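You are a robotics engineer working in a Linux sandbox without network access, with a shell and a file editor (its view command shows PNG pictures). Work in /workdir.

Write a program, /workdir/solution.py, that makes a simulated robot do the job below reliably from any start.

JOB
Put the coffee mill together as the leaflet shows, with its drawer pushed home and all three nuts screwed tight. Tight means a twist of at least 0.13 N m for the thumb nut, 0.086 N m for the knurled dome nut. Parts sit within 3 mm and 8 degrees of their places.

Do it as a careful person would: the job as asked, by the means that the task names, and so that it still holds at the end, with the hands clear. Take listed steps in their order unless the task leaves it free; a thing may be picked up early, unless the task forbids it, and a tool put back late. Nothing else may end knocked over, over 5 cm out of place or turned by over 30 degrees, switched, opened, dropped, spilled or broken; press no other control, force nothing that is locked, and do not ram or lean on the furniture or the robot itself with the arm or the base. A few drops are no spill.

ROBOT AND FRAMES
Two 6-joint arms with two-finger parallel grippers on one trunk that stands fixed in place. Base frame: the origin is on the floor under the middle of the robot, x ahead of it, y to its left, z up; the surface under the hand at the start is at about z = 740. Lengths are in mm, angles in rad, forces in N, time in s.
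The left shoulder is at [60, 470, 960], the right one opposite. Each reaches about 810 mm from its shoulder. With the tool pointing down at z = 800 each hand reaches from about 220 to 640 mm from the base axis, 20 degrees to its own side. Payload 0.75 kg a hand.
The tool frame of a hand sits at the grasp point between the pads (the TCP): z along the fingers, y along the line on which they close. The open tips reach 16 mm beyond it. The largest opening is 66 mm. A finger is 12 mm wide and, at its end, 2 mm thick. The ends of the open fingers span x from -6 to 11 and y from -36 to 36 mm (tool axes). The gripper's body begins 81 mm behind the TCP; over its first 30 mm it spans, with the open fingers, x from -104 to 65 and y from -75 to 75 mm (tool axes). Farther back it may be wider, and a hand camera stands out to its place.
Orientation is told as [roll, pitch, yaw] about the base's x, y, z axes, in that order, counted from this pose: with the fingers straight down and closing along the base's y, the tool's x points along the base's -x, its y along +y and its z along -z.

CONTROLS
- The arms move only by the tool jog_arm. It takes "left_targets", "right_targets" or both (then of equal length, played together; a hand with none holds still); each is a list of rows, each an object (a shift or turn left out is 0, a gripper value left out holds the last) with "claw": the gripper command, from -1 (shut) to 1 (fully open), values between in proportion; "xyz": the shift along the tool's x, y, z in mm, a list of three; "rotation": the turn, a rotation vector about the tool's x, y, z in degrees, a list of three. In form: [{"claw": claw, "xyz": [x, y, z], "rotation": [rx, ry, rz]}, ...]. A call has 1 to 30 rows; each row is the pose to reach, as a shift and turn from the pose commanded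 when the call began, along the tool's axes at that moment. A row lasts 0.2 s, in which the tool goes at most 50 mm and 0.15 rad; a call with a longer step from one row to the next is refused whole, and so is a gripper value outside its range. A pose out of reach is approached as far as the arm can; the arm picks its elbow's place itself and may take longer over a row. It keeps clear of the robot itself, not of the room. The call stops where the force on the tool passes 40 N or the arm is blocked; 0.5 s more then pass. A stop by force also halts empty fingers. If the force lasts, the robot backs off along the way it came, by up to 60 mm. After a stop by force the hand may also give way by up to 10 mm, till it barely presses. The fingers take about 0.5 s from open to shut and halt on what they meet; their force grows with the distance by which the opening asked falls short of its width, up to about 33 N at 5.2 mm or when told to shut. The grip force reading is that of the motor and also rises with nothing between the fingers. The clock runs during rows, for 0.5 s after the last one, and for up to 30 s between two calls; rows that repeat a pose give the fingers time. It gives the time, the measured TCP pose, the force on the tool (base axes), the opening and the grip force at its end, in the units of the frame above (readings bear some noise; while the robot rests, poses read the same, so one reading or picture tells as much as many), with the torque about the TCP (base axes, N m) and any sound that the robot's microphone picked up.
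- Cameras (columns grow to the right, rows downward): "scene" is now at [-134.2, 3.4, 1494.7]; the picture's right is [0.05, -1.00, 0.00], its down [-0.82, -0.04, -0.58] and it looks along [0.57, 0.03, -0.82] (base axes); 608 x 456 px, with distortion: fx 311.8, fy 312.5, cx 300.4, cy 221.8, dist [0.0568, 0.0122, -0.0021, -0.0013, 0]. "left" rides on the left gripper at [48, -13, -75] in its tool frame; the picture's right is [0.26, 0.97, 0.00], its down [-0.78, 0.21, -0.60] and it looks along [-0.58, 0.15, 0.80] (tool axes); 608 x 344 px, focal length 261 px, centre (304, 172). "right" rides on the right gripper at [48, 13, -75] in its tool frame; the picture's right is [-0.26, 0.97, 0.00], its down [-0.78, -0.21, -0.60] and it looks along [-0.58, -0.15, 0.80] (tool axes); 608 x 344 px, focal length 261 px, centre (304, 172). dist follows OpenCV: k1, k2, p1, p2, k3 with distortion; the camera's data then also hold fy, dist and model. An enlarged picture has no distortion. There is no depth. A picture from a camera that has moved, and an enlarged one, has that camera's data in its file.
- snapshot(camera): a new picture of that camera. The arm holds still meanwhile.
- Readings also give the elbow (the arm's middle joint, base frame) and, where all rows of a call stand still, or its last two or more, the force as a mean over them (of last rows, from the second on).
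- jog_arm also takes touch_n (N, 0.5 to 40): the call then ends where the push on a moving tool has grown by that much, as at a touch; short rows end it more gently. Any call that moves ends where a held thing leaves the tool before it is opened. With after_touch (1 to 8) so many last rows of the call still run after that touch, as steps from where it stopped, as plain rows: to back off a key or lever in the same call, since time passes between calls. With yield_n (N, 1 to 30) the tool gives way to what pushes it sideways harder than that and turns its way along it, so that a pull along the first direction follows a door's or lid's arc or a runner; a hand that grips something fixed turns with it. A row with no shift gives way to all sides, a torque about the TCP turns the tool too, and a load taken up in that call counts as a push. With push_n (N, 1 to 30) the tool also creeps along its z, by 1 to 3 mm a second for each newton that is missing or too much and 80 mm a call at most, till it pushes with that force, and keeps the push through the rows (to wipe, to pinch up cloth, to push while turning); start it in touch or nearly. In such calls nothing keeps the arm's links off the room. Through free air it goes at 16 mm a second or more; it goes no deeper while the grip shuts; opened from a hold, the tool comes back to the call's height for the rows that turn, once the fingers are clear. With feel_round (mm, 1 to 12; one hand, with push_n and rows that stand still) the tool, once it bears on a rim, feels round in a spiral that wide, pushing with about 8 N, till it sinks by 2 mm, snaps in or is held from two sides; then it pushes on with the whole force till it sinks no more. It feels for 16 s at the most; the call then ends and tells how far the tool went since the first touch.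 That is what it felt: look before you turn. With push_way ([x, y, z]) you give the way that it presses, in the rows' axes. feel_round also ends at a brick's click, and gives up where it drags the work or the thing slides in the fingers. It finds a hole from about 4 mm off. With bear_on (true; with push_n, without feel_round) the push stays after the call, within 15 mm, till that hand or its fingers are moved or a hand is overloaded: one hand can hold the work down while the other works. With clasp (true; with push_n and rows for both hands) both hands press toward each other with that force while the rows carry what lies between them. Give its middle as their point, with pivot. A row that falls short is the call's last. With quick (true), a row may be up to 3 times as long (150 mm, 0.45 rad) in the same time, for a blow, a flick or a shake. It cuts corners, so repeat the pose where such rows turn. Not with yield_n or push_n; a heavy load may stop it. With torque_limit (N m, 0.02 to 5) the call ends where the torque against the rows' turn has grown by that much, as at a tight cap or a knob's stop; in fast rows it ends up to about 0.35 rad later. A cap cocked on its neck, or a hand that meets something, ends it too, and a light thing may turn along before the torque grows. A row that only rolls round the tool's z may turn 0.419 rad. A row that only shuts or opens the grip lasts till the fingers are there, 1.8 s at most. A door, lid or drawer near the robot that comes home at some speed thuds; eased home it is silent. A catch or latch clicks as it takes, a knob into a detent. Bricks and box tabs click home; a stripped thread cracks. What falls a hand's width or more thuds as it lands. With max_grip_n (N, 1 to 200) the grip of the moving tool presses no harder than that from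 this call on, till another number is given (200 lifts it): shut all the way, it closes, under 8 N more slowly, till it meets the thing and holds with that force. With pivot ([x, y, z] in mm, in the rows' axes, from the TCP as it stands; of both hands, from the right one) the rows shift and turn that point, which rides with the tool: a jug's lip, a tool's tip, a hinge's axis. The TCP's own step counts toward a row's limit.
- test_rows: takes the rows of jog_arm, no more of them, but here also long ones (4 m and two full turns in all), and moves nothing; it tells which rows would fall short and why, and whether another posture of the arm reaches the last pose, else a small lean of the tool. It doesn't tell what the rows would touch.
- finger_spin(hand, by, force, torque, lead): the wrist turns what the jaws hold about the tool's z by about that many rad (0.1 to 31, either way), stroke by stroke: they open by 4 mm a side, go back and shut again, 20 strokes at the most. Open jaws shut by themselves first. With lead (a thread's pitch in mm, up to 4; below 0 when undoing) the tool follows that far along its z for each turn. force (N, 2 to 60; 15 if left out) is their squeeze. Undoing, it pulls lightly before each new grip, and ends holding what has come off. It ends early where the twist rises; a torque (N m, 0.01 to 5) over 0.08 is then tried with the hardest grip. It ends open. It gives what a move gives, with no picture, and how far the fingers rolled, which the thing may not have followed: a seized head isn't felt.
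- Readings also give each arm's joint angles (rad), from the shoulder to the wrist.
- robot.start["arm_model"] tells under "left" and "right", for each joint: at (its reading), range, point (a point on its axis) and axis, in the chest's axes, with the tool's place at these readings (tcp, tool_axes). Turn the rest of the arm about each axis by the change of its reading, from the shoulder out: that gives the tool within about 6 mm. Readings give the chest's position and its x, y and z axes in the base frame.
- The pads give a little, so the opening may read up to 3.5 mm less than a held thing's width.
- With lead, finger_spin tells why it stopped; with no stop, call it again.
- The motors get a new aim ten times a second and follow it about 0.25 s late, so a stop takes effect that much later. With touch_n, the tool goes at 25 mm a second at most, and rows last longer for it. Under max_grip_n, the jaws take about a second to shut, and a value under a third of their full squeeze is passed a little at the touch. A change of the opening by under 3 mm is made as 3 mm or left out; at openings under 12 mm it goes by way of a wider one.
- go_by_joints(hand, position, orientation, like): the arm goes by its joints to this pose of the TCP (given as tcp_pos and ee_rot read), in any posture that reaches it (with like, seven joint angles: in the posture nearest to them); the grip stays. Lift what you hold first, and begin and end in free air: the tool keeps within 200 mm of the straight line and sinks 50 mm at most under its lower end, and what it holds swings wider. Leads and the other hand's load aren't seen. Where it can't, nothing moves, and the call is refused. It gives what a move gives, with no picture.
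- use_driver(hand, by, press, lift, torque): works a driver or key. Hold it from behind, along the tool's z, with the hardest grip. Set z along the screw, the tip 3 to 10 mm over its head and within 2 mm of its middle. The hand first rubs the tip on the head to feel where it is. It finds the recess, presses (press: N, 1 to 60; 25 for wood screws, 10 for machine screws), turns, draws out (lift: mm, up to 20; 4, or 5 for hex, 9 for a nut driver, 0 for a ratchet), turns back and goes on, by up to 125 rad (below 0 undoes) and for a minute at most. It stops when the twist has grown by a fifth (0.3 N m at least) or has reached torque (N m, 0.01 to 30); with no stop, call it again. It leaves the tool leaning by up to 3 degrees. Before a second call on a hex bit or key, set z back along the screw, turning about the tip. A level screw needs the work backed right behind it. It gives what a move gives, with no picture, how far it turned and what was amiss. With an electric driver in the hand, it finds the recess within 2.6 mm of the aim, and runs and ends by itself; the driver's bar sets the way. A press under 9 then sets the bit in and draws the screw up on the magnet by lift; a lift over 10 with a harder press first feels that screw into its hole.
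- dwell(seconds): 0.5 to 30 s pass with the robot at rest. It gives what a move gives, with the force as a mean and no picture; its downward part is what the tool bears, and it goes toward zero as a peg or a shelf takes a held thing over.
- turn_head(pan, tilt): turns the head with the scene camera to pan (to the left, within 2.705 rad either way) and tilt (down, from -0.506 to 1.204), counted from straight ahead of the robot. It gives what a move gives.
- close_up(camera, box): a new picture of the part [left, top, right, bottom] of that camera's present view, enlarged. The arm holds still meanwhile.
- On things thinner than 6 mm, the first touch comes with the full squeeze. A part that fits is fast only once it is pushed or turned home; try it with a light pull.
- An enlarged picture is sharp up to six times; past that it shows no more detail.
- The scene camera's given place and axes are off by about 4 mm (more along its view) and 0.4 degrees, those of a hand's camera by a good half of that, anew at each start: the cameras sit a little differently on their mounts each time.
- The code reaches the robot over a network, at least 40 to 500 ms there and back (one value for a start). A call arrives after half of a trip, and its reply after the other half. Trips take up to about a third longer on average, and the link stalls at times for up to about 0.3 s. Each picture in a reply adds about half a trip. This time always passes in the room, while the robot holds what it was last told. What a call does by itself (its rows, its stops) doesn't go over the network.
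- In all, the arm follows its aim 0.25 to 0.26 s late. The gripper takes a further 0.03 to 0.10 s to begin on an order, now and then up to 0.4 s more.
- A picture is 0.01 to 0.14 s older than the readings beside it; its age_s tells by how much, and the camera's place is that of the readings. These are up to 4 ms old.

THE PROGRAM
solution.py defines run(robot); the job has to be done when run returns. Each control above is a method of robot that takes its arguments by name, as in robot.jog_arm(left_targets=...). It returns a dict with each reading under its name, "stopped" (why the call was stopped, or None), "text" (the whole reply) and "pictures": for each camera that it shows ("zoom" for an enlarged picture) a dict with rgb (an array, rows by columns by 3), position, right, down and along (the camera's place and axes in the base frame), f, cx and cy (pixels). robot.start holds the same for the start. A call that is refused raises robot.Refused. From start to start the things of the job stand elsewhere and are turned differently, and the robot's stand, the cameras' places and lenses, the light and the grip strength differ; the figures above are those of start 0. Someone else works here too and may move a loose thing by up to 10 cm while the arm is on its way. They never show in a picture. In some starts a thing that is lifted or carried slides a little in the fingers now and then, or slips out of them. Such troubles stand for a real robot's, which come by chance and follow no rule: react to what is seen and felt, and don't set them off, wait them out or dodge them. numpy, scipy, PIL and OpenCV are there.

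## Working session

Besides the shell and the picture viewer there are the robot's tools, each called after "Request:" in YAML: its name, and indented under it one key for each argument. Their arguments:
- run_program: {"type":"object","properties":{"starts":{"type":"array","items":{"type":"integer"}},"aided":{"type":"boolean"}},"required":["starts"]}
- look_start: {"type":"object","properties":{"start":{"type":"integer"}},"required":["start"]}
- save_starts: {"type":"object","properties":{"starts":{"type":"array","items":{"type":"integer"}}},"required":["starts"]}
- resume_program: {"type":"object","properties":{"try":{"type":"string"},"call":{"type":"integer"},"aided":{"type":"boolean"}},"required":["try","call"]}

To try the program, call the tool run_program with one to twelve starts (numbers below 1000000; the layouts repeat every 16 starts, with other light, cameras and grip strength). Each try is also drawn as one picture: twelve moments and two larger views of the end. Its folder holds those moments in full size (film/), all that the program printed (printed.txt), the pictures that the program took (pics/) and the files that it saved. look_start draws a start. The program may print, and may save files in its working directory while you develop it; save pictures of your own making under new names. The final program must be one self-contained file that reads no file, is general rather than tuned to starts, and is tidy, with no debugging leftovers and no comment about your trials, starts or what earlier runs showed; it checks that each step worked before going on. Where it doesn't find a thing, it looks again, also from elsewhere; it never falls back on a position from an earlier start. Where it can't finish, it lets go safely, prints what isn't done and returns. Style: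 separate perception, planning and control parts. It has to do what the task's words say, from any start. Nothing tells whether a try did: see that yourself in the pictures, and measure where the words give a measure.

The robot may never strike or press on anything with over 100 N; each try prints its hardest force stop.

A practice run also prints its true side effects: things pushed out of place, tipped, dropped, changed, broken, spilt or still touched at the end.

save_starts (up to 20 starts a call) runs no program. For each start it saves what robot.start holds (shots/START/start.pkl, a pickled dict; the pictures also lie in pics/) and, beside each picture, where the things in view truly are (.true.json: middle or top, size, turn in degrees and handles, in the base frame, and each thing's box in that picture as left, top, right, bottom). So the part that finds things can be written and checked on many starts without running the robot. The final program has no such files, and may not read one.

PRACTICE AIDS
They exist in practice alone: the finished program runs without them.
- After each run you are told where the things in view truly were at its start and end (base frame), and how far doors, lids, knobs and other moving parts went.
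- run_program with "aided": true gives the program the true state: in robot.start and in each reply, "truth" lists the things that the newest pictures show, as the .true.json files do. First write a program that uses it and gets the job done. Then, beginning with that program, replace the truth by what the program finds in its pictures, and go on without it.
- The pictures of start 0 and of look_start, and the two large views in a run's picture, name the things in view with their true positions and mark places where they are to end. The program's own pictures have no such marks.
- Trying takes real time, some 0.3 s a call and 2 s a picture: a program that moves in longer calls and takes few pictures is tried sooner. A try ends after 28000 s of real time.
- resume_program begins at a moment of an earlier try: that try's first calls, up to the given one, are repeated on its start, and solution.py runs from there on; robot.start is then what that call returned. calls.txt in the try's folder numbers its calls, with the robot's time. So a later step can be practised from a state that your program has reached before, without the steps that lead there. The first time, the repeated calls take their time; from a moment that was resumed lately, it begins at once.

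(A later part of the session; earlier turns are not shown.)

```bash
cd /workdir && cat src/a_geometry.py src/b_shapes.py src/c_fit.py
```

```text
from functools import cached_property, lru_cache
from itertools import product

import cv2
import numpy as np
from scipy.spatial import ConvexHull, cKDTree
from scipy.spatial.transform import Rotation

# =============================================================================
# Geometry. Lengths are in mm; a pose is a 4 x 4 matrix.
# =============================================================================

X, Y, Z = np.eye(3)
ORIGIN = np.zeros(3)
TOOL_DOWN = np.diag([-1.0, 1.0, -1.0, 1.0])


def unit(v):
    v = np.asarray(v, float)
    return v / np.maximum(np.linalg.norm(v, axis=-1, keepdims=True), 1e-12)


def length(v):
    return float(np.linalg.norm(v))


def pose_of(axes, origin):
    pose = np.eye(4)
    pose[:3, :3], pose[:3, 3] = axes, origin
    return pose


def shift(x, y=None, z=None):
    return pose_of(np.eye(3), x if y is None else (x, y, z))


def spin(rotvec, about=(0.0, 0.0, 0.0)):
    """A turn by a rotation vector (rad) about a point."""
    axes = Rotation.from_rotvec(rotvec).as_matrix()
    return pose_of(axes, np.asarray(about) - axes @ about)


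def turn(axis, degrees, about=(0.0, 0.0, 0.0)):
    return spin(unit(axis) * np.radians(degrees), about)


def inverse(pose):
    return pose_of(pose[:3, :3].T, -pose[:3, :3].T @ pose[:3, 3])


def apply(pose, points):
    return np.asarray(points, float) @ pose[:3, :3].T + pose[:3, 3]


def rotvec_of(pose):
    return Rotation.from_matrix(pose[:3, :3]).as_rotvec()


def gap(start, end):
    """Shift and rotation vector, in base axes, that lead from one pose to another."""
    return np.r_[end[:3, 3] - start[:3, 3], rotvec_of(end @ inverse(start))]


def moved(pose, step):
    """The pose after a step as gap() gives it."""
    return shift(step[:3]) @ spin(step[3:], pose[:3, 3]) @ pose


def between(start, end, share):
    return moved(start, gap(start, end) * share)


def degrees_between(a, b):
    return float(np.degrees(np.arccos(np.clip(unit(a) @ unit(b), -1.0, 1.0))))


def wrap(degrees, period=360.0):
    return (degrees + period / 2) % period - period / 2


def heading(v):
    return float(np.degrees(np.arctan2(v[1], v[0])))


def yaw_of(pose):
    return float(np.degrees(np.arctan2(pose[1, 0] - pose[0, 1], pose[0, 0] + pose[1, 1])))


def tilt_of(pose):
    return degrees_between(pose[:3, 2], Z)


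def upright(x, y, z, yaw=0.0):
    return shift(x, y, z) @ turn(Z, yaw)


def cross_matrix(v):
    return np.array([[0.0, -v[2], v[1]], [v[2], 0.0, -v[0]], [-v[1], v[0], 0.0]])


class Mesh:
    """A body made of flat four-sided faces, joined from lofts."""

    CREASE = np.cos(np.radians(33.0))

    def __init__(self, *lofts):
        corners, faces, edges, sides = [], [], [], []
        first_corner = first_face = 0
        for rings in lofts:
            count, n = rings.shape[:2]
            ring, k = np.meshgrid(np.arange(count - 1), np.arange(n), indexing="ij")
            low, low_next = ring * n + k, ring * n + (k + 1) % n
            faces.append(np.stack([low, low_next, low_next + n, low + n], -1).reshape(-1, 4) + first_corner)
            along = np.stack([low, low + n], -1), np.stack([ring * n + (k - 1) % n, low], -1)
            around = np.stack([low, low_next], -1), np.stack([(ring - 1) % (count - 1) * n + k, low], -1)
            for ends, neighbours in (along, around):
                edges.append(ends.reshape(-1, 2) + first_corner)
                sides.append(neighbours.reshape(-1, 2) + first_face)
            corners.append(rings.reshape(-1, 3))
            first_corner += count * n
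            first_face += (count - 1) * n
        self.corners = np.concatenate(corners)
        self.faces = self.corners[np.concatenate(faces)]
        self.normals = unit(np.cross(self.faces[:, 2] - self.faces[:, 0], self.faces[:, 3] - self.faces[:, 1]))
        self.offsets = np.einsum("ij,ij->i", self.normals, self.faces.mean(1))
        self.edges, self.sides = np.concatenate(edges), np.concatenate(sides)
        self.real = np.linalg.norm(np.diff(self.corners[self.edges], axis=1)[:, 0], axis=1) > 0.05
        self.crease = np.einsum("ij,ij->i", *self.normals[self.sides.T]) < self.CREASE
        self.middle = (self.corners.min(0) + self.corners.max(0)) / 2
        self.radius = float(np.linalg.norm(self.corners - self.middle, axis=1).max())

    @cached_property
    def skin(self):
        """Points all over the surface, some 4 mm apart."""
        points = []
        for a, b, c, d in self.faces:
            u = np.linspace(0, 1, 2 + int(max(length(b - a), length(c - d)) / 4))[:, None, None]
            v = np.linspace(0, 1, 2 + int(max(length(d - a), length(c - b)) / 4))[:, None]
            points.append(((a + (b - a) * u) * (1 - v) + (d + (c - d) * u) * v).reshape(-1, 3))
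        points = np.concatenate(points)
        return points[np.unique(np.round(points / 2.5), axis=0, return_index=True)[1]]

    def outline(self, eye):
        """The numbers of the edges that show as lines from a point, if nothing is in front."""
        one, other = (self.normals @ eye > self.offsets)[self.sides.T]
        return np.flatnonzero(self.real & ((one != other) | (self.crease & one)))

    def hides(self, eye, points, slack=0.4):
        """Which of the points lie behind this body, seen from a point."""
        hidden = np.zeros(len(points), bool)
        rays = points - eye
        reach = np.linalg.norm(rays, axis=1)
        rays = rays / reach[:, None]
        centre = self.middle - eye
        near = np.flatnonzero(centre @ centre - (rays @ centre) ** 2 < self.radius ** 2)
        front = self.normals @ eye > self.offsets
        if len(near) == 0 or not front.any():
            return hidden
        faces = self.faces[front] - eye
        walls = np.cross(faces, np.roll(faces, -1, 1)).astype(np.float32)
        close = rays[near].astype(np.float32)
        inside = close @ walls[:, 0].T <= 0
        for k in (1, 2, 3):
            inside &= close @ walls[:, k].T <= 0
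        ray, face = np.nonzero(inside)
        normals = self.normals[front][face]
        facing = np.minimum(np.einsum("ij,ij->i", normals, rays[near[ray]]), -1e-9)
        depth = (self.offsets[front][face] - normals @ eye) / facing
        hidden[near[ray[(depth > 0) & (depth < reach[near[ray]] - slack)]]] = True
        return hidden


def circle(radius, z, n=24, phase=0.0):
    angles = np.radians(phase) + np.arange(n) * 2 * np.pi / n
    return np.stack([radius * np.cos(angles), radius * np.sin(angles), np.full(n, z)], 1)


def polygon(across, sides, z, angles, phase=0.0):
    """Points at these angles on a regular polygon that has a flat facing the angle phase."""
    off = np.radians(wrap(np.asarray(angles, float) - phase, 360.0 / sides))
    radius = across / 2 / np.cos(off)
    angles = np.radians(angles)
    return np.stack([radius * np.cos(angles), radius * np.sin(angles), np.full(len(angles), z)], 1)


def rectangle(xs, ys, z):
    return np.array([[xs[0], ys[0], z], [xs[1], ys[0], z], [xs[1], ys[1], z], [xs[0], ys[1], z]], float)


def capped(*rings):
    """A loft through rings, listed upwards on the outside, and closed at both ends."""
    ends = [ring.mean(0) + (ring - ring.mean(0)) * 1e-4 for ring in (rings[0], rings[-1])]
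    return np.array([ends[0], *rings, ends[1]])


def looped(*rings):
    """A loft through rings, up the outside and down the inside."""
    return np.array([*rings, rings[0]])


def block(xs, ys, zs):
    return capped(rectangle(xs, ys, zs[0]), rectangle(xs, ys, zs[1]))


def lathe(profile, n=24, hollow=False):
    rings = [circle(radius, z, n) for radius, z in profile]
    return looped(*rings) if hollow else capped(*rings)

# =============================================================================
# Perception: the shapes of the parts, each standing on z = 0 as it does in the mill.
# =============================================================================

TABLE_Z = 740.0
BOARD_Z = 750.0
HERE = np.eye(4)
HEX_CORNERS = np.arange(30.0, 360.0, 60.0)
ROUND = np.arange(0.0, 360.0, 15.0)

LID_Z = 86.0
POCKET_Z = 74.0
STUD_XY = 52.0
STUD_TOP = 102.7


def box_mesh():
    """The drawer's opening faces -y."""
    angles = [30, 45, 90, 135, 150, 210, 225, 270, 315, 330]
    lid = capped(polygon(140, 4, POCKET_Z + 0.6, angles), polygon(140, 4, LID_Z - 0.1, angles),
                 polygon(45.9, 6, LID_Z, angles), polygon(45.9, 6, POCKET_Z + 0.7, angles))
    walls = [block((-60, -29.2), (-60, 60), (9.5, 42.5)), block((29.2, 60), (-60, 60), (9.5, 42.5)),
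             block((-29.2, 29.2), (30, 60), (9.5, 42.5)), block((-60, 60), (-60, 60), (42.5, POCKET_Z - 2))]
    stud = lathe([(2.8, LID_Z), (2.8, STUD_TOP - 1), (1.8, STUD_TOP)], 16)
    floor = POCKET_Z + 0.7
    washer = lathe([(16.1, floor), (16.1, floor + 0.1), (6.9, floor + 0.1), (6.9, floor)], hollow=True)
    bore = lathe([(4.6, floor), (4.6, floor + 0.1), (4.4, floor + 0.1), (4.4, floor)], hollow=True)
    return Mesh(lid, block((-70, 70), (-70, 70), (0, 9.2)), *walls, washer, bore,
                block((-25, 25), (-60.3, -60), (54.2, 66)),
                *(stud + [side * STUD_XY, side * STUD_XY, 0] for side in (1, -1)))


def drawer_mesh():
    """The knob points to -y."""
    outside, inside = ((-28, 28), (-31.6, 57)), ((-24.2, 24.2), (-32.1, 53.2))
    tray = capped(rectangle(*outside, 0), rectangle(*outside, 30.5), rectangle(*inside, 30.5), rectangle(*inside, 3.9))
    knob = lathe([(5, 0), (5, 4.9), (7.9, 4.9), (7.9, 16.1), (5, 19)], 20)
    return Mesh(tray, block((-29, 29), (-38, -31.6), (0.8, 38.2)), apply(shift(0, -38, 19.9) @ turn(X, 90), knob))


def ring_mesh():
    return Mesh(looped(polygon(44, 6, 0, ROUND), polygon(44, 6, 24, ROUND), circle(16, 24), circle(16, 0)))


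def spindle_mesh():
    return Mesh(lathe([(3, 0), (4, 1), (4, 14), (12.6, 14), (12.6, 19.5), (7.8, 36), (5, 36), (5, 85)]),
                capped(polygon(7.2, 6, 85, HEX_CORNERS), polygon(7.2, 6, 96.7, HEX_CORNERS)),
                lathe([(2.4, 96.7), (2.4, 106.7), (1.6, 107.5)], 16))


def hopper_mesh():
    """The ears lie along x, the bridge along y."""
    lofts = [lathe([(33.1, 0), (33.1, 11.9), (31.1, 11.9), (42, 41.8), (38.9, 41.8), (28, 11.9), (28, 0)], 32, True),
             lathe([(11.05, 40.8), (11.05, 51.9), (7.5, 51.9), (5.65, 49.6), (5.65, 40.8)], hollow=True)]
    ear = lathe([(11.05, 0), (11.05, 3.6), (4.7, 3.6), (3.9, 2.8), (3.9, 0)], 20, True) + X * STUD_XY * 2 ** 0.5
    for side in (HERE, turn(Z, 180)):
        for loft in (ear, block((32, 64.5), (-8, 8), (0, 3.1)), block((-5.9, 5.9), (9.5, 41.7), (42.4, 50.2))):
            lofts.append(apply(side, loft))
    return Mesh(*lofts)


def crank_mesh():
    """The hub is on the z axis, the knob towards x."""
    hub = looped(circle(10, 0), circle(10, 12), polygon(7.8, 6, 12, ROUND), polygon(7.8, 6, 0, ROUND))
    knob = lathe([(7.5, 4.5), (11.2, 11), (12.1, 30.1), (8, 36)]) + X * 80
    return Mesh(hub, block((8.4, 85.5), (-5.45, 5.45), (0, 4.5)), knob)


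def thumb_nut_mesh():
    return Mesh(lathe([(9.9, 0), (9.9, 16), (4.2, 16), (3.3, 15.1), (3.3, 0)], hollow=True))


def dome_nut_mesh():
    dome = [(10.9 * np.cos(angle), 12.95 + 8.7 * np.sin(angle)) for angle in np.radians(np.arange(0, 81, 16))]
    return Mesh(lathe([(11, 0), (11, 12.95), *dome]))


def finger_lofts(opening, root):
    """Both fingers in the tool frame, from their tips back to z = root."""
    def section(z):
        back = (16.0 - z) / 50
        inner = opening / 2 + 0.2 + 4.76 * back
        return rectangle((-1.33 - 17.7 * back, 8.67 + 9.8 * back), (inner, inner + 1.4 + 16.4 * back), z)

    finger = capped(section(root), section(16.0))
    return [finger, (finger * [1, -1, 1])[:, ::-1]]


def finger_lines(opening):
    """The fingers' ends with the notches in their faces: lines that are fixed to the hand."""
    def section(z):
        back, inner = (-1.82 - z) / 50, opening / 2 + 0.2 + 4.76 * (16.0 - z) / 50
        return rectangle((2.41 - 17.7 * back, 2.41 + 10.0 * back), (inner - 0.01, inner), z)

    notch = capped(section(-42.0), section(-1.83))
    return Mesh(*finger_lofts(opening, -42.0), notch, (notch * [1, -1, 1])[:, ::-1])


def finger_screen(opening):
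    """A little more than all that the fingers hide from the hand's camera."""
    inner = opening / 2
    blade = capped(rectangle((-34, 26), (inner + 7.6, inner + 34), -72), rectangle((-21.5, 20), (inner + 4.7, inner + 26), -38),
                   rectangle((-1.8, 9.2), (inner - 0.2, inner + 2.2), 16.5))
    knuckle = capped(rectangle((-32, 36), (inner + 9, inner + 40), -72), rectangle((-28, 36), (inner + 9, inner + 36), -54),
                     rectangle((-21.5, 20), (inner + 9, inner + 26), -38))
    return Mesh(*(side for loft in (blade, knuckle) for side in (loft, (loft * [1, -1, 1])[:, ::-1])))


BOX, DRAWER, RING, SPINDLE = box_mesh(), drawer_mesh(), ring_mesh(), spindle_mesh()
HOPPER, CRANK, THUMB_NUT, DOME_NUT = hopper_mesh(), crank_mesh(), thumb_nut_mesh(), dome_nut_mesh()
CUP = Mesh(lathe([(16, 0), (16, 14), (4.5, 14), (4.5, 0)], hollow=True))

# =============================================================================
# Perception: fitting the shapes to the edges in pictures.
# =============================================================================


class View:
    """A picture without distortion, with its camera's pose."""

    def __init__(self, picture):
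        self.rgb = np.asarray(picture["rgb"])
        self.size = np.array(self.rgb.shape[1::-1])
        self.focal = float(picture["f"])
        self.centre = np.array([picture["cx"], picture["cy"]], float) - 0.5
        axes = np.stack([picture["right"], picture["down"], picture["along"]], 1)
        self.pose = pose_of(Rotation.from_matrix(axes).as_matrix(), picture["position"])
        self.screens = []
        self._slopes = {}

    @property
    def eye(self):
        return self.pose[:3, 3]

    @cached_property
    def edge_map(self):
        return EdgeMap(self)

    def project(self, points):
        local = apply(inverse(self.pose), points)
        return self.centre + self.focal * local[..., :2] / np.maximum(local[..., 2:], 1.0)

    def rays(self, pixels):
        flat = (np.asarray(pixels, float) - self.centre) / self.focal
        return unit(np.concatenate([flat, np.ones_like(flat[..., :1])], -1) @ self.pose[:3, :3].T)

    def on_level(self, pixels, z):
        rays = self.rays(pixels)
        return self.eye + rays * (z - self.eye[2]) / rays[..., 2:]

    def holds(self, pixels, border=2):
        return np.all((pixels >= border) & (pixels <= self.size - 1 - border), axis=-1)

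    def slopes(self, blur):
        """The relative change of each colour per pixel, to the right and downwards."""
        if blur not in self._slopes:
            light = cv2.GaussianBlur(np.log(self.rgb.astype(np.float32) + 25.0), (0, 0), blur)
            self._slopes[blur] = [cv2.Scharr(light, -1, *way) * (blur / 13.0) for way in ((1, 0), (0, 1))]
        return self._slopes[blur]

    def halved(self):
        right, down, along, position = self.pose[:3].T
        return View({"rgb": cv2.pyrDown(self.rgb), "f": self.focal / 2, "cx": self.centre[0] / 2 + 0.5, "cy": self.centre[1] / 2 + 0.5,
                     "right": right, "down": down, "along": along, "position": position})

    def forget(self):
        """Frees what has been worked out from the picture."""
        self._slopes = {}
        self.__dict__.pop("edge_map", None)

    def hidden(self, points, bodies):
        hidden = np.zeros(len(points), bool)
        for mesh, pose in bodies:
            back, rest = inverse(pose), np.flatnonzero(~hidden)
            hidden[rest] = mesh.hides(apply(back, self.eye), apply(back, points[rest]))
        return hidden


class Outline:
    """Evenly spaced points on the lines that some bodies show in a view."""

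    def __init__(self, view, bodies, screens=(), spacing=5.0, most=700):
        ends, owners, numbers = [], [], []
        for k, (mesh, pose) in enumerate(bodies):
            edges = mesh.outline(apply(inverse(pose), view.eye))
            ends.append(apply(pose, mesh.corners[mesh.edges[edges]]))
            owners.append(np.full(len(edges), k))
            numbers.append(edges)
        ends, owners, numbers = np.concatenate(ends), np.concatenate(owners), np.concatenate(numbers)
        ahead = ((ends - view.eye) @ view.pose[:3, 2]).min(1) > 5.0
        spans = np.linalg.norm(np.diff(view.project(ends), axis=1)[:, 0], axis=1)
        total = np.r_[0.0, np.cumsum(np.minimum(spans, 2000.0) * ahead)]
        marks = np.arange(spacing / 2, total[-1], max(spacing, total[-1] / (4 * most)))
        edge = np.searchsorted(total, marks, side="right") - 1
        share = (marks - total[edge]) / (total[edge + 1] - total[edge])
        ways = ends[edge, 1] - ends[edge, 0]
        points = ends[edge, 0] + ways * share[:, None]
        keep = np.flatnonzero(view.holds(view.project(points), 3))
        keep = keep[::1 + len(keep) // (2 * most)]
        keep = keep[~view.hidden(points[keep], [*view.screens, *screens, *bodies])]
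        self.view, self.points = view, points[keep]
        self.owners, self.edges, self.shares = owners[edge[keep]], numbers[edge[keep]], share[keep]
        self.pixels = view.project(self.points)
        along = unit(view.project(self.points + unit(ways[keep]) * 0.1) - self.pixels)
        self.normals = along[:, ::-1] * [1.0, -1.0]

    def __len__(self):
        return len(self.points)

    def contrast(self, reach, blur):
        """How strong an edge along the line is at each pixel's step across it."""
        steps = np.arange(-reach, reach + 1)
        spots = (self.pixels[:, None] + self.normals[:, None] * steps[:, None]).astype(np.float32)
        side = (self.normals[:, None, ::-1] * [1.5, -1.5]).astype(np.float32)
        dx, dy = (sum(cv2.remap(slope, spots + k * side, None, cv2.INTER_LINEAR) for k in (-1, 0, 1)) / 3
                  for slope in self.view.slopes(blur))
        nx, ny = self.normals.T[:, :, None, None]
        return np.linalg.norm(dx * nx + dy * ny, axis=2), np.linalg.norm(dy * nx - dx * ny, axis=2)

    def edges_near(self, reach, blur=1.0, count=4):
        """For each point the offsets and weights of the strongest edges within reach."""
        across, along = self.contrast(reach + 1, blur)
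        before, here, after = across[:, :-2], across[:, 1:-1], across[:, 2:]
        clear = np.maximum(here - 1.5 * along[:, 1:-1] - EDGE_FLOOR, 0.0) * ((here > before) & (here >= after))
        fine = 0.5 * (before - after) / np.minimum(before - 2 * here + after, -1e-9)
        best = np.argsort(-clear, axis=1)[:, :count]
        clear = np.take_along_axis(clear, best, 1)
        return best - reach + np.clip(np.take_along_axis(fine, best, 1), -0.5, 0.5), clear / (clear + EDGE_HALF)

    def leverage(self, origin):
        """How far each point moves across its line, in pixels, per step of the bodies."""
        axes = self.view.pose[:3, :3]
        local = (self.points - self.view.eye) @ axes
        depth = local[:, 2:]
        slant = -(self.normals * local[:, :2]).sum(1, keepdims=True) / depth
        push = (self.view.focal / depth * np.hstack([self.normals, slant])) @ axes.T
        return np.hstack([push, np.cross(self.points - origin, push)])


EDGE_FLOOR = 0.012
EDGE_HALF = 0.06


def doubt(mm, degrees, lever=(0.0, 0.0, 0.0)):
    """The covariance of a pose that may shift, and turn about a point at lever from its origin."""
    spread = np.diag(np.r_[np.ones(3) * mm, np.radians(np.ones(3) * degrees)])
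    spread[:3, 3:] = cross_matrix(np.asarray(lever, float)) @ spread[3:, 3:]
    return spread @ spread.T


class Fit:
    """A pose, with the share of its outline that lies on edges and what doubt is left."""

    def __init__(self, pose, score=0.0, count=0, covariance=None):
        self.pose, self.score, self.count, self.covariance = pose, score, count, covariance


def fit_pose(views, shape, start, covariance, prior=None, screens=(), reaches=(12, 8, 5, 3, 3)):
    """Moves a shape, a list of meshes with their poses in it, onto the edges in the views."""
    prior = start if prior is None else prior
    stiffness = np.linalg.inv(covariance)
    pose, score, count, normal = start, 0.0, 0, stiffness
    for reach in reaches:
        bodies = [(mesh, pose @ place) for mesh, place in shape]
        outlines = [line for line in (Outline(view, bodies, screens) for view in views) if len(line)]
        count = sum(map(len, outlines))
        if count < 12:
            return Fit(pose, 0.0, count, covariance)
        found = [line.edges_near(reach, 1.0 if reach < 10 else 1.6) for line in outlines]
        offsets, strengths = (np.concatenate(part) for part in zip(*found))
        leverage = np.concatenate([line.leverage(pose[:3, 3]) for line in outlines])
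        step, strain = np.zeros(6), gap(prior, pose)
        for width in np.geomspace(reach / 1.5, max(0.6, reach / 6), 6):
            misses = offsets - (leverage @ step)[:, None]
            weights = strengths * np.exp(-0.5 * (misses / width) ** 2)
            weights = weights / (weights.sum(1, keepdims=True) + 0.15)
            weights = weights * (0.25 / (width ** 2 + 0.3))
            normal = leverage.T @ (leverage * weights.sum(1, keepdims=True)) + stiffness
            step = np.linalg.solve(normal, leverage.T @ (weights * offsets).sum(1) - stiffness @ strain)
        misses = offsets - (leverage @ step)[:, None]
        score = float((strengths * np.exp(-0.5 * (misses / 1.0) ** 2)).max(1).mean())
        pose = moved(pose, step)
    return Fit(pose, score, count, np.linalg.inv(normal))


class EdgeMap:
    """A view's edges, sorted by direction and widened, to slide outlines over."""

    DIRECTIONS = 12

    def __init__(self, view, shrink=2):
        self.shrink = shrink
        dx, dy = view.slopes(1.0 if shrink < 3 else 1.6)
        xx, yy, xy = (cv2.GaussianBlur(np.einsum("ijk,ijk->ij", a, b), (0, 0), 1.0) for a, b in ((dx, dx), (dy, dy), (dx, dy)))
        even, odd = xx - yy, 2 * xy
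        size = np.hypot(even, odd) + 1e-12
        even, odd, strength = even / size, odd / size, np.maximum(np.sqrt(size) - 1.5 * EDGE_FLOOR, 0.0)
        strength /= strength + EDGE_HALF
        self.layers = np.zeros((self.DIRECTIONS, *strength[::shrink, ::shrink].shape), np.float32)
        for k, (cosine, sine, _) in enumerate(circle(0.5, 0.0, self.DIRECTIONS)):
            layer = strength * cv2.pow(cv2.addWeighted(even, cosine, odd, sine, 0.5), 6)
            layer = cv2.GaussianBlur(cv2.dilate(layer, np.ones((3, 3), np.uint8)), (0, 0), 0.6 * shrink)
            self.layers[k] = layer[::shrink, ::shrink]

    def slide(self, outline, reach):
        """The outline's mean match for every shift within reach pixels, and those shifts."""
        n = int(np.ceil(reach / self.shrink))
        height, width = self.layers.shape[1:]
        angles = np.arctan2(outline.normals[:, 1], outline.normals[:, 0])
        layers = np.round(angles * self.DIRECTIONS / np.pi).astype(int) % self.DIRECTIONS
        total = np.zeros((2 * n + 1, 2 * n + 1), np.float32)
        for layer, (x, y) in zip(layers, np.round(outline.pixels / self.shrink).astype(int)):
            left, top, right, bottom = max(x - n, 0), max(y - n, 0), min(x + n + 1, width), min(y + n + 1, height)
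            total[top - y + n:bottom - y + n, left - x + n:right - x + n] += self.layers[layer, top:bottom, left:right]
        return total / max(len(outline), 1), np.arange(-n, n + 1) * self.shrink

    def best_shifts(self, outline, reach, count=1):
        total, shifts = self.slide(outline, reach)
        rows, columns = np.nonzero(total >= cv2.dilate(total, np.ones((5, 5), np.uint8)))
        order = np.argsort(-total[rows, columns])[:count]
        return [(float(total[rows[k], columns[k]]), np.array([shifts[columns[k]], shifts[rows[k]]])) for k in order]


def fit_near(views, shape, expected, covariance, reach, screens=(), rolls=(-3.0, 0.0, 3.0), scales=(1.0,)):
    """Fits a shape that may lie up to reach mm beside where it is expected."""
    view, starts = views[0], []
    edges = view.edge_map
    middle = apply(expected @ shape[0][1], shape[0][0].middle)
    ray, pixel = middle - view.eye, view.project(middle)
    pixels = reach * view.focal / max(ray @ view.pose[:3, 2], 30.0)
    for roll in rolls:
        for scale in scales:
            pose = shift(ray * (scale - 1)) @ turn(ray, roll, middle) @ expected
            outline = Outline(view, [(mesh, pose @ place) for mesh, place in shape], screens, 6.0, 250)
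            for match, offset in edges.best_shifts(outline, pixels, 2):
                starts.append((match, shift(view.rays(pixel + offset) * length(ray) * scale - ray * scale) @ pose))
    starts.sort(key=lambda start: -start[0])
    fits = [fit_pose(views, shape, pose, covariance, expected, screens) for _, pose in starts[:3]]
    return max(fits, key=lambda fit: fit.score)


def fit_best(view, shape, guesses, covariance, reach, screens=(), least_count=20):
    """Fits a shape that lies within reach mm of one of many guesses."""
    starts = []
    for guess in guesses:
        middle = apply(guess @ shape[0][1], shape[0][0].middle)
        outline = Outline(view, [(mesh, guess @ place) for mesh, place in shape], screens, 6.0, 150)
        match = view.edge_map.best_shifts(outline, reach * view.focal / length(middle - view.eye))[0][0]
        starts.append((match * min(len(outline) / least_count, 1.0), guess))
    starts.sort(key=lambda start: -start[0])
    fits = [fit_near([view], shape, guess, covariance, reach, screens, (0.0,)) for _, guess in starts[:2]]
    return max(fits, key=lambda fit: fit.score * min(fit.count / least_count, 1.0))
```

```bash
cd /workdir && cat src/d_cameras.py src/d_survey.py src/e_kin.py
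```

```text
# =============================================================================
# Perception: the cameras.
# =============================================================================


class Camera:
    """Takes enlarged pictures of places, given in the frame of the camera's pose."""

    def __init__(self, link, name, picture):
        self.link, self.name = link, name
        self.size = np.array(picture["rgb"].shape[1::-1], float)
        self.matrix = np.array([[picture["f"], 0, picture["cx"]], [0, picture.get("fy", picture["f"]), picture["cy"]],
                                [0, 0, 1.0]])
        self.distortion = np.asarray(picture.get("dist", np.zeros(5)), float)

    def close_up(self, pose, points=None, margin=0.0):
        """A view that holds the points, with a margin in mm; without points, the widest one."""
        low, high = np.zeros(2), self.size
        if points is not None:
            local = apply(inverse(pose), points).reshape(-1, 3)
            local[:, 2] = np.maximum(local[:, 2], 20.0)
            pixels = cv2.projectPoints(local, np.zeros(3), np.zeros(3), self.matrix, self.distortion)[0][:, 0]
            pad = margin * self.matrix[0, 0] / local[:, 2:]
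            low, high = np.clip((pixels - pad).min(0), 0, self.size), np.clip((pixels + pad).max(0), 0, self.size)
        span = self.size * np.clip(((high - low) / self.size).max(), 1 / 6, 1.0)
        corner = np.clip((low + high - span) / 2, 0, self.size - span)
        box = [int(round(value)) for value in (*corner, *(corner + span))]
        view = View(self.link.call("close_up", camera=self.name, box=box)["pictures"]["zoom"])
        view.pose = pose
        return view


def plan_view(views, xs, ys, scale):
    """Joins views from one point into one that looks straight down, with scale mm a pixel on the table."""
    eye = views[0].eye
    size = (int((ys[1] - ys[0]) / scale), int((xs[1] - xs[0]) / scale))
    plan = View({"rgb": np.zeros((size[1], size[0], 3), np.uint8), "f": (eye[2] - TABLE_Z) / scale,
                 "cx": (ys[1] - eye[1]) / scale, "cy": (xs[1] - eye[0]) / scale,
                 "right": -Y, "down": -X, "along": -Z, "position": eye})
    total, weight = np.zeros(plan.rgb.shape, np.float32), np.full(plan.rgb.shape[:2], 1e-6, np.float32)
    corners = (np.array([[2, 2], [3, 2], [3, 3], [2, 3]]) * size / 5).astype(np.float32)
    for view in views:
        seen = view.project(plan.on_level(corners, TABLE_Z)).astype(np.float32)
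        warp = cv2.getPerspectiveTransform(seen, corners)
        ramps = [np.maximum(np.minimum(np.arange(n), np.arange(n)[::-1]) - 2.0, 0.0) for n in view.size]
        share = cv2.warpPerspective((np.minimum.outer(ramps[1], ramps[0]) ** 3).astype(np.float32), warp, size)
        total += cv2.warpPerspective(view.rgb, warp, size, flags=cv2.INTER_CUBIC) * share[..., None]
        weight += share
    plan.rgb = np.clip(total / weight[..., None] + 0.5, 0, 255).astype(np.uint8)
    plan.rgb[weight < 0.5] = np.median(views[0].rgb, axis=(0, 1))
    return plan

# =============================================================================
# Perception: finding the parts on the table.
# =============================================================================


def ring_of(radius, z, n=6):
    return circle(radius, z, n).tolist()


def lying(mesh, axis, degrees):
    """The pose in which a part lies on z = 0 when it has toppled about an axis."""
    pose = turn(axis, degrees)
    return shift(0.0, 0.0, -apply(pose, mesh.corners)[:, 2].min()) @ pose


class Stance:
    """A way that a part rests: its pose, after how many degrees it looks the same, whether it may be tipped, and spots of its colours."""

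    def __init__(self, period, tips, pose=HERE, **spots):
        self.period, self.tips, self.pose = period, tips, pose
        self.spots = [(colour, np.array(point, float)) for colour, points in spots.items() for point in points]

    def centred(self, mesh):
        """The pose with the part's middle over the origin."""
        return shift(-apply(self.pose, mesh.middle) * [1, 1, 0]) @ self.pose

    def doubt(self, mm, lean, yaw):
        return doubt(mm, [*[lean if self.tips else 0.5] * 2, yaw if self.period else 0.01])


class Kind:
    """A sort of part: its shape, its stances, whether it rolls, and how far it may twist and slide between the fingers."""

    def __init__(self, name, mesh, *stances, rolls=False, twist=0.0, slide=12.0, least=0.33):
        self.name, self.mesh, self.shape, self.stances = name, mesh, [(mesh, HERE)], stances
        self.rolls, self.twist, self.slide, self.least = rolls, twist, slide, least

    def unrolled(self, pose):
        """The same pose, but with the x of a round part that lies pointing down."""
        return pose @ turn(Z, heading(-pose[2, :2])) if self.rolls and tilt_of(pose) > 50 else pose

    def stance_at(self, pose):
        return max(self.stances, key=lambda stance: stance.pose[2, :3] @ self.unrolled(pose)[2, :3])


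CRANK_SPOTS = {"steel": [[0, 0, 8], [20, 0, 3], [35, 0, 3], [50, 0, 3]], "red": [[80, 0, 18], [80, 0, 30]]}
KINDS = {kind.name: kind for kind in (
    Kind("box", BOX, Stance(360, False, red=[[x, y, LID_Z] for x in (-64, 0, 64) for y in (-64, 0, 64) if x or y],
                            brass=[[STUD_XY, STUD_XY, 95], [-STUD_XY, -STUD_XY, 95]], steel=ring_of(11, POCKET_Z, 4))),
    Kind("hopper", HOPPER, Stance(180, True, brass=ring_of(38, 40, 8) + [[x, 0, 3] for x in (-75, -55, 55, 75)]), twist=3.0),
    Kind("ring", RING, Stance(60, True, steel=ring_of(19.5, 23, 12))),
    Kind("crank", CRANK, *(Stance(360, True, lying(CRANK, X, roll), **CRANK_SPOTS) for roll in (0, 90, -90)), twist=3.0),
    Kind("drawer", DRAWER, Stance(360, True, red=[[x, -35, 36] for x in (-24, -12, 0, 12, 24)], brass=[[0, -50, 24]],
                                  plain=[[x, y, 30] for x in (-26, 26) for y in (10, 50)])),
    Kind("spindle", SPINDLE, Stance(60, False, steel=ring_of(5, 24, 4) + [[0, 0, 33]], plain=ring_of(25, 24, 4)),
         Stance(360, True, lying(SPINDLE, Y, 96.7), steel=[[0, -7, 19], [0, 7, 19], *([0, 0, z] for z in (19, 30, 45, 60, 75, 90))],
                plain=[[0, y, z] for y in (-18, 18) for z in (50, 80)]), rolls=True, twist=3.0, slide=36.0),
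    Kind("thumb nut", THUMB_NUT, Stance(0, False, brass=ring_of(6.5, 15) + [[0, 0, 5], [0, 0, 10]], plain=ring_of(24, 8)),
         Stance(180, False, lying(THUMB_NUT, Y, 90), brass=[[0, y, z] for y in (-5, 5) for z in (4, 12)],
                plain=[[0, -24, 8], [0, 24, 8], [0, 0, -18], [0, 0, 34]]), rolls=True),
    Kind("dome nut", DOME_NUT, Stance(0, False, chrome=ring_of(4, 18, 4), plain=ring_of(22, 12)),
         Stance(360, False, lying(DOME_NUT, Y, 90), chrome=[[-8, y, z] for y in (-3, 3) for z in (7, 13)],
                plain=[[0, -24, 10], [0, 24, 10], [0, 0, -15], [0, 0, 36]]), rolls=True, least=0.18))}
BOARDS = {"left": Mesh(block((-120, 120), (-95, 95), (0, 9.5))), "right": Mesh(block((-120, 120), (-105, 105), (0, 9.5)))}
TABLE_X, TABLE_Y = (200.0, 790.0), (-500.0, 560.0)
FARTHEST_X = 715.0
PLAN_SCALE = 0.7
SCAN = np.array([-170.0, 170.0])


def ramp(value, low, high):
    return np.clip((value - low) / (high - low), 0.0, 1.0)


def colour_maps(view):
    """How much each pixel looks like each material, judged against the table. Paper and the robot count as plain."""
    light = np.log(view.rgb.astype(np.float32) + 8.0)
    light -= np.median(light[::2, ::2].reshape(-1, 3), axis=0)
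    warm, yellow, dark = light[..., 0] - light[..., 1], light[..., 1] - light[..., 2], -light.mean(2)
    grey = ramp(-warm, 0.08, 0.17) * ramp(-yellow, 0.08, 0.2)
    maps = {"brass": ramp(yellow, 0.2, 0.42)}
    maps["red"] = ramp(warm, 0.04, 0.12) * ramp(dark, 0.15, 0.35) * (1 - maps["brass"])
    maps["steel"] = np.maximum(ramp(dark, 0.35, 0.7) * ramp(-warm, -0.06, 0.04), grey)
    maps["chrome"] = grey * ramp(-dark, -0.7, -0.4)
    sheets = cv2.morphologyEx((grey > 0.5).astype(np.uint8), cv2.MORPH_OPEN, np.ones((15, 31), np.uint8))
    sheets = cv2.dilate(cv2.morphologyEx(sheets, cv2.MORPH_CLOSE, np.ones((1, 151), np.uint8)), np.ones((7, 75), np.uint8))
    maps = {colour: shares * (1 - sheets) for colour, shares in maps.items()}
    maps["plain"] = 1 - np.max(list(maps.values()), axis=0)
    return maps


def covered(view, mesh, pose):
    """The pixels that a body takes up."""
    mask = np.zeros(view.rgb.shape[:2], np.uint8)
    for face in np.round(view.project(apply(pose, mesh.faces))).astype(np.int32):
        cv2.fillConvexPoly(mask, face, 1)
    return cv2.dilate(mask, np.ones((3, 3), np.uint8)) > 0


class Survey:
    """What stands where in a plan view. Things that have been found hide what is looked for later."""

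    GRID = 3.0

    def __init__(self, plan):
        self.plan, self.coarse, self.bodies = plan, plan.halved(), []
        self.colours = colour_maps(self.coarse)

    def add(self, mesh, pose, beneath=False):
        """Takes a body's colours out of the search. Of one that may be beneath what is looked for, only the wood's."""
        self.bodies.append((mesh, pose))
        mask = covered(self.coarse, mesh, pose)
        for colour in ("red", "plain") if beneath else self.colours:
            self.colours[colour][mask] = 0.7 if colour == "plain" else 0.0

    def guesses(self, kind, stance, level):
        """The poses at which the colours fit best."""
        maps = {colour: cv2.GaussianBlur(shares, (0, 0), 1.25) for colour, shares in self.colours.items()}
        size = (int((FARTHEST_X - TABLE_X[0]) / self.GRID), int((TABLE_Y[1] - TABLE_Y[0]) / self.GRID))
        cells = np.array([[0, 0], [100, 0], [0, 100]], np.float32)
        period, peaks = max(stance.period, 1.0), []
        for yaw in np.arange(0.0, period, 10.0):
            first = upright(TABLE_X[0], TABLE_Y[0], level, yaw) @ stance.pose
            own, plain = [], []
            for colour, point in stance.spots:
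                pixels = self.coarse.project(apply(first, point) + np.c_[cells, np.zeros(3)] * self.GRID)
                warp = cv2.getAffineTransform(cells, pixels.astype(np.float32))
                shares = cv2.warpAffine(maps[colour], warp, size, flags=cv2.INTER_LINEAR | cv2.WARP_INVERSE_MAP)
                (plain if colour == "plain" else own).append(shares)
            match = np.mean(own, axis=0) * (0.3 + 0.7 * np.mean(plain, axis=0) if plain else 1.0)
            for row, column in zip(*np.nonzero((match >= cv2.dilate(match, np.ones((9, 9)))) & (match > 0.25))):
                peaks.append((match[row, column], yaw, shift(column * self.GRID, row * self.GRID, 0.0) @ first))
        kept = []
        for match, yaw, pose in sorted(peaks, key=lambda peak: -peak[0]):
            middle = apply(pose, kind.mesh.middle)
            if all(length(middle - apply(other, kind.mesh.middle)) > 20 or abs(wrap(yaw - its, period)) > 25 for _, its, other in kept):
                kept.append((match, yaw, pose))
                if len(kept) == (12 if period == 360 else 8):
                    break
        return [(match, pose) for match, _, pose in kept]

    def slid(self, kind, pose, reach):
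        """How well the outline matches at its best shift within reach mm, and the pose there."""
        middle = apply(pose, kind.mesh.middle)
        outline = Outline(self.plan, [(kind.mesh, pose)], self.bodies, 6.0, 150)
        match, offset = self.plan.edge_map.best_shifts(outline, reach / PLAN_SCALE)[0]
        there = self.plan.on_level(self.plan.project(middle) + offset, middle[2])
        return match * min(len(outline) / 20, 1.0), shift(there - middle) @ pose

    def refined(self, kind, stance, pose):
        """Turns and tips a guess for as long as its outline matches better."""
        match, pose = self.slid(kind, pose, 8 + kind.mesh.radius / 3)
        for degrees in (10.0, 10.0, 5.0, 5.0, 2.5):
            middle = apply(pose, kind.mesh.middle)
            ways = [*([Z, -Z] if stance.period else []), *(circle(1, 0, 8) if stance.tips else [])]
            tried = [self.slid(kind, turn(way, degrees, middle) @ pose, 8 + kind.mesh.radius / 6) for way in ways]
            match, pose = max([(match, pose), *tried], key=lambda one: one[0])
        return match, pose

    def find(self, kind, level=(TABLE_Z + BOARD_Z) / 2):
        """The best fit of a kind of part that rests at about a height. Its score is 0 where there is none."""
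        fits = [(0.0, Fit(HERE))]
        for stance in kind.stances:
            starts = [(colours, *self.refined(kind, stance, guess)) for colours, guess in self.guesses(kind, stance, level)]
            for colours, _, pose in sorted(starts, key=lambda start: -start[1] - 0.2 * start[0])[:4]:
                spread = stance.doubt([8, 8, 6 if kind.mesh is BOX else 1], 4.0, 6.0)
                fit = fit_pose([self.plan], kind.shape, pose, spread, screens=self.bodies, reaches=(12, 8, 6, 4, 3, 3))
                fit.pose = kind.unrolled(fit.pose)
                fits.append((fit.score + 0.3 * colours - (0.0 if stance is kind.stances[0] else 0.12), fit))
        return max(fits, key=lambda fit: fit[0])[1]

    def find_mill(self, shape, last):
        """The box with what is fitted to it, turned the same way round as it last was."""
        fits = [] if last is None else [fit_near([self.plan], shape, last, doubt([10, 10, 3], [0.3, 0.3, 4]), 30.0)]
        if not fits or fits[0].score < 0.5:
            fits.append(self.find(KINDS["box"], TABLE_Z))
            if last is not None and abs(wrap(yaw_of(fits[-1].pose) - yaw_of(last))) > 90:
                fits[-1].pose = fits[-1].pose @ turn(Z, 180)
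        if max(fit.score for fit in fits) < 0.25:
            raise Trouble("the box is not in sight")
        return max(fits, key=lambda fit: fit.score)

    def find_board(self, side):
        mesh, fits = BOARDS[side], []
        edges = EdgeMap(self.plan, 4)
        for yaw in range(-12, 13, 2):
            pose = upright(540.0, 230.0 if side == "left" else -190.0, TABLE_Z, yaw)
            match, offset = edges.best_shifts(Outline(self.plan, [(mesh, pose)], (), 10.0, 150), 230)[0]
            there = self.plan.on_level(self.plan.project(pose[:3, 3]) + offset, TABLE_Z)
            fits.append((match, shift(there - pose[:3, 3]) @ pose))
        pose = max(fits, key=lambda fit: fit[0])[1]
        return fit_pose([self.plan], [(mesh, HERE)], pose, doubt([8, 8, 0.3], [0.1, 0.1, 3]), screens=self.bodies)


def list_guesses(kind, pose, eye):
    """The poses that a part may truly have which was seen from afar at a pose.
    Its stance and heading may be mistaken; one that is bigger than a nut may also lean, or stand on something."""
    middle, height = apply(pose, kind.mesh.middle), apply(pose, kind.mesh.corners)[:, 2].min()
    rests = [upright(*middle[:2], height, yaw_of(pose) + yaw) @ stance.centred(kind.mesh)
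             for stance in kind.stances for yaw in range(0, max(stance.period, 1), 15)]
    leans, towards = [HERE, *(turn(way, 14.0, middle) for way in circle(1, 0, 8))], (eye - middle) / (eye - middle)[2]
    return rests + [shift(towards * rise) @ lean @ pose for rise in (0.0, 9.0, 18.0) for lean in leans if "nut" not in kind.name]


def fit_guesses(view, kind, guesses, screens):
    """The best fit near any of some guesses, with each stance given its chance."""
    groups = [[guess for guess in guesses if kind.stance_at(guess) is stance] for stance in kind.stances]
    fits = [fit_best(view, kind.shape, group, doubt([5, 5, 4], [4, 4, 8]), 15.0, screens) for group in groups if group]
    return max(fits, key=lambda fit: fit.score)


def opening_shows(view, box):
    """Above 0 where a view shows the drawer's dark opening at the box's -y, below 0 where it shows a plain wall."""
    xs, zs = (grid.ravel() for grid in np.meshgrid(np.arange(-56.0, 57.0, 2.0), np.arange(13.0, 40.0, 2.0)))
    points = apply(box, np.stack([xs, np.full(len(xs), -60.5), zs], 1))
    pixels = view.project(points)
    seen = view.holds(pixels) & ~view.hidden(points, [(BOX, box), *view.screens])
    facing = unit(view.eye - points.mean(0)) @ -box[:3, 1]
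    inner, outer = seen & (np.abs(xs) < 25), seen & (np.abs(xs) > 34)
    if facing < 0.1 or min(inner.sum(), outer.sum()) < 15:
        return 0.0
    light = cv2.remap(view.rgb.mean(2).astype(np.float32), pixels[None].astype(np.float32), None, cv2.INTER_LINEAR)[0] + 5
    return facing * (np.log(np.percentile(light[outer], 30) / np.percentile(light[inner], 30)) - 0.35)


class Thing:
    def __init__(self, kind, pose):
        self.kind, self.pose = kind, pose

    @property
    def body(self):
        return self.kind.mesh, self.pose

    @property
    def middle(self):
        return apply(self.pose, self.kind.mesh.middle)

    @property
    def stance(self):
        return self.kind.stance_at(self.pose)


SURVEY_ORDER = ("hopper", "ring", "crank", "drawer", "spindle", "thumb nut", "dome nut")


class Bench:
    """What is known to be where: the box, the parts that are fitted to it, the loose parts and the boards."""

    def __init__(self, link):
        self.link, self.camera, self.head = link, Camera(link, "scene", link.robot.start["pictures"]["scene"]), None
        self.box, self.fitted, self.loose, self.boards, self.cups = None, [], [], [], []
        self.views, self.plan = [], None

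    @property
    def mill(self):
        """The box with what is fitted to it, as a shape."""
        return [(BOX, HERE), *(part.body for part in self.fitted)]

    def bodies(self, without=None):
        mill = [] if self.box is None or without is self.box else [(mesh, self.box.pose @ place) for mesh, place in self.mill]
        return [*mill, *(thing.body for thing in self.loose if thing is not without), *self.cups]

    def part(self, name):
        """The part of a kind that was fitted last."""
        return [part for part in self.fitted if part.kind.name == name][-1]

    def nearest(self, name):
        """The loose part of a kind that is nearest to the box, if there is one."""
        things = [thing for thing in self.loose if thing.kind.name == name]
        return min(things, key=lambda thing: length(thing.middle - self.box.middle), default=None)

    def room(self, without=None):
        return Room(self.bodies(without), self.boards)

    def photograph(self):
        if self.head is None:
            self.link.call("turn_head", pan=0.0, tilt=0.85)
            self.head = View(self.link.call("snapshot", camera="scene")["pictures"]["scene"]).pose
        xs, ys = np.linspace(*TABLE_X, 3), np.linspace(TABLE_Y[0] + 25, TABLE_Y[1] - 25, 4)
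        self.views = [self.camera.close_up(self.head, rectangle(xs[i:], ys[k:], TABLE_Z), 12.0)
                      for i in range(2) for k in range(3)]

    def survey(self, held=()):
        """Finds everything in the newest photographs, but for the things that are held."""
        for view in self.views:
            view.pose = self.head
        self.plan = plan_view(self.views, (TABLE_X[0] - 10, TABLE_X[1] + 40), TABLE_Y, PLAN_SCALE)
        survey = Survey(self.plan)
        self.box = Thing(KINDS["box"], level(survey.find_mill(self.mill, self.box and self.box.pose).pose))
        for mesh, place in self.mill:
            survey.add(mesh, self.box.pose @ place)
        self.loose = []
        for name in SURVEY_ORDER:
            for _ in range(1 + (name == "thumb nut") - sum(part.kind.name == name for part in (*self.fitted, *held))):
                fit = survey.find(KINDS[name])
                if fit.score > 0.25:
                    self.loose.append(Thing(KINDS[name], fit.pose))
                    survey.add(KINDS[name].mesh, fit.pose)
        self.boards = [(BOARDS[side], survey.find_board(side).pose) for side in BOARDS]
        for thing in self.loose:
            self.set_down(thing, self.plan.eye)
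        self.cups = self.cups or [(CUP, thing.pose) for thing in self.loose if thing.kind.name == "spindle" and tilt_of(thing.pose) < 50]
        self.plan.forget()

    def scan(self, view, kind, spot):
        """The best fit of a kind of part round a spot in a hand's view. The spot is on the table or on the box's lid."""
        view.rgb = np.where(covered(view, *view.screens[0])[..., None], np.median(view.rgb, axis=(0, 1)), view.rgb).astype(np.uint8)
        survey = Survey(plan_view([view], spot[0] + SCAN, spot[1] + SCAN, PLAN_SCALE))
        if spot[2] > BOARD_Z:
            survey.add(*self.box.body, beneath=True)
        for body in self.bodies()[1 if spot[2] > BOARD_Z else 0:]:
            survey.add(*body)
        return survey.find(kind, spot[2])

    def set_down(self, thing, eye):
        """Moves a thing along the line of sight until it rests on the table or a board, unless it is far above them."""
        ray, room = thing.middle - eye, Room([], self.boards)
        skin = apply(thing.pose, thing.kind.mesh.skin)
        for drop in np.arange(-12.0, 10.0):
            step = ray * drop / -ray[2]
            if (skin[:, 2] + step[2] - room.floor(skin + step, -3.0)).min() < 0.5:
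                thing.pose = shift(step) @ thing.pose
                return

    def aim_head(self, box):
        """Corrects the head camera's axes so that it sees the box where the hands do."""
        eye, lid = self.head[:3, 3], Z * LID_Z
        seen, felt = unit(apply(self.box.pose, lid) - eye), unit(apply(box, lid) - eye)
        self.head = spin(np.cross(seen, felt), eye) @ self.head

# =============================================================================
# Planning: what the arms reach.
# =============================================================================


class Kinematics:
    """One arm: waist, shoulder, elbow and a wrist whose three axes meet."""

    def __init__(self, model, chest):
        used = [0, 1, 3, 4, 5, 6]
        self.axes, self.points = unit(np.array(model["axis"])[used]), np.array(model["point"])[used] + chest
        self.at, self.range = np.array(model["at"])[used], np.array(model["range"])[used]
        self.shoulder, elbow, wrist = self.points[[1, 2, 4]]
        self.upper, self.fore = length(elbow - self.shoulder), length(wrist - elbow)
        self.hand = length(np.array(model["tcp"]) + chest - wrist)
        self.side = float(np.sign(self.axes[0, 2]))
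        rise = unit(elbow - self.shoulder)
        self.crook = float(np.arctan2(rise @ (turn(Z, np.degrees(self.side * self.at[0]))[:3, 0]), rise[2]) - self.at[1])

    def frames(self, q):
        """The elbow's place, the wrist's place and the tool's axes."""
        plane = spin(Z * self.side * q[0])
        elbow = self.shoulder + (plane @ spin(Y * (q[1] + self.crook)))[:3, 2] * self.upper
        forearm = plane @ spin(Y * (q[1] + q[2]))
        tool = forearm @ spin(Z * self.side * q[3]) @ spin(Y * q[4]) @ spin(Z * self.side * q[5])
        return elbow, elbow + forearm[:3, 2] * self.fore, tool[:3, :3]

    def forward(self, q):
        _, wrist, axes = self.frames(q)
        return pose_of(axes, wrist + axes[:, 2] * self.hand)

    def jacobian(self, q):
        """The tool's step, as gap() gives it, per rad of each joint."""
        here = self.forward(q)
        return np.array([gap(here, self.forward(q + step)) for step in np.eye(6) * 1e-4]).T / 1e-4

    def reach(self, pose):
        """The way from the shoulder to the wrist with the tool at a pose, or at each of many."""
        return pose[..., :3, 3] - pose[..., :3, 2] * self.hand - self.shoulder

    def solve(self, pose):
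        """The joint angles for a pose, or for each of many, with the elbow up and the wrist bent down."""
        x, y, z = np.moveaxis(self.reach(pose), -1, 0)
        span = np.clip(np.sqrt(x ** 2 + y ** 2 + z ** 2), 50.0, self.upper + self.fore - 1e-3)
        waist = np.arctan2(y, x)
        bend = np.arccos((span ** 2 - self.upper ** 2 - self.fore ** 2) / (2 * self.upper * self.fore))
        lean = np.arctan2(np.hypot(x, y), z) - np.arctan2(self.fore * np.sin(bend), self.upper + self.fore * np.cos(bend))
        forearm = Rotation.from_euler("ZY", np.stack([waist, lean + bend], -1).reshape(-1, 2))
        rest = forearm.inv().as_matrix().reshape(*waist.shape, 3, 3) @ pose[..., :3, :3]
        roll, twist = np.arctan2(rest[..., 1, 2], rest[..., 0, 2]), np.arctan2(rest[..., 2, 1], -rest[..., 2, 0])
        return np.stack([self.side * waist, lean - self.crook, bend + self.crook,
                         self.side * roll, np.arccos(np.clip(rest[..., 2, 2], -1, 1)), self.side * twist], -1)
```

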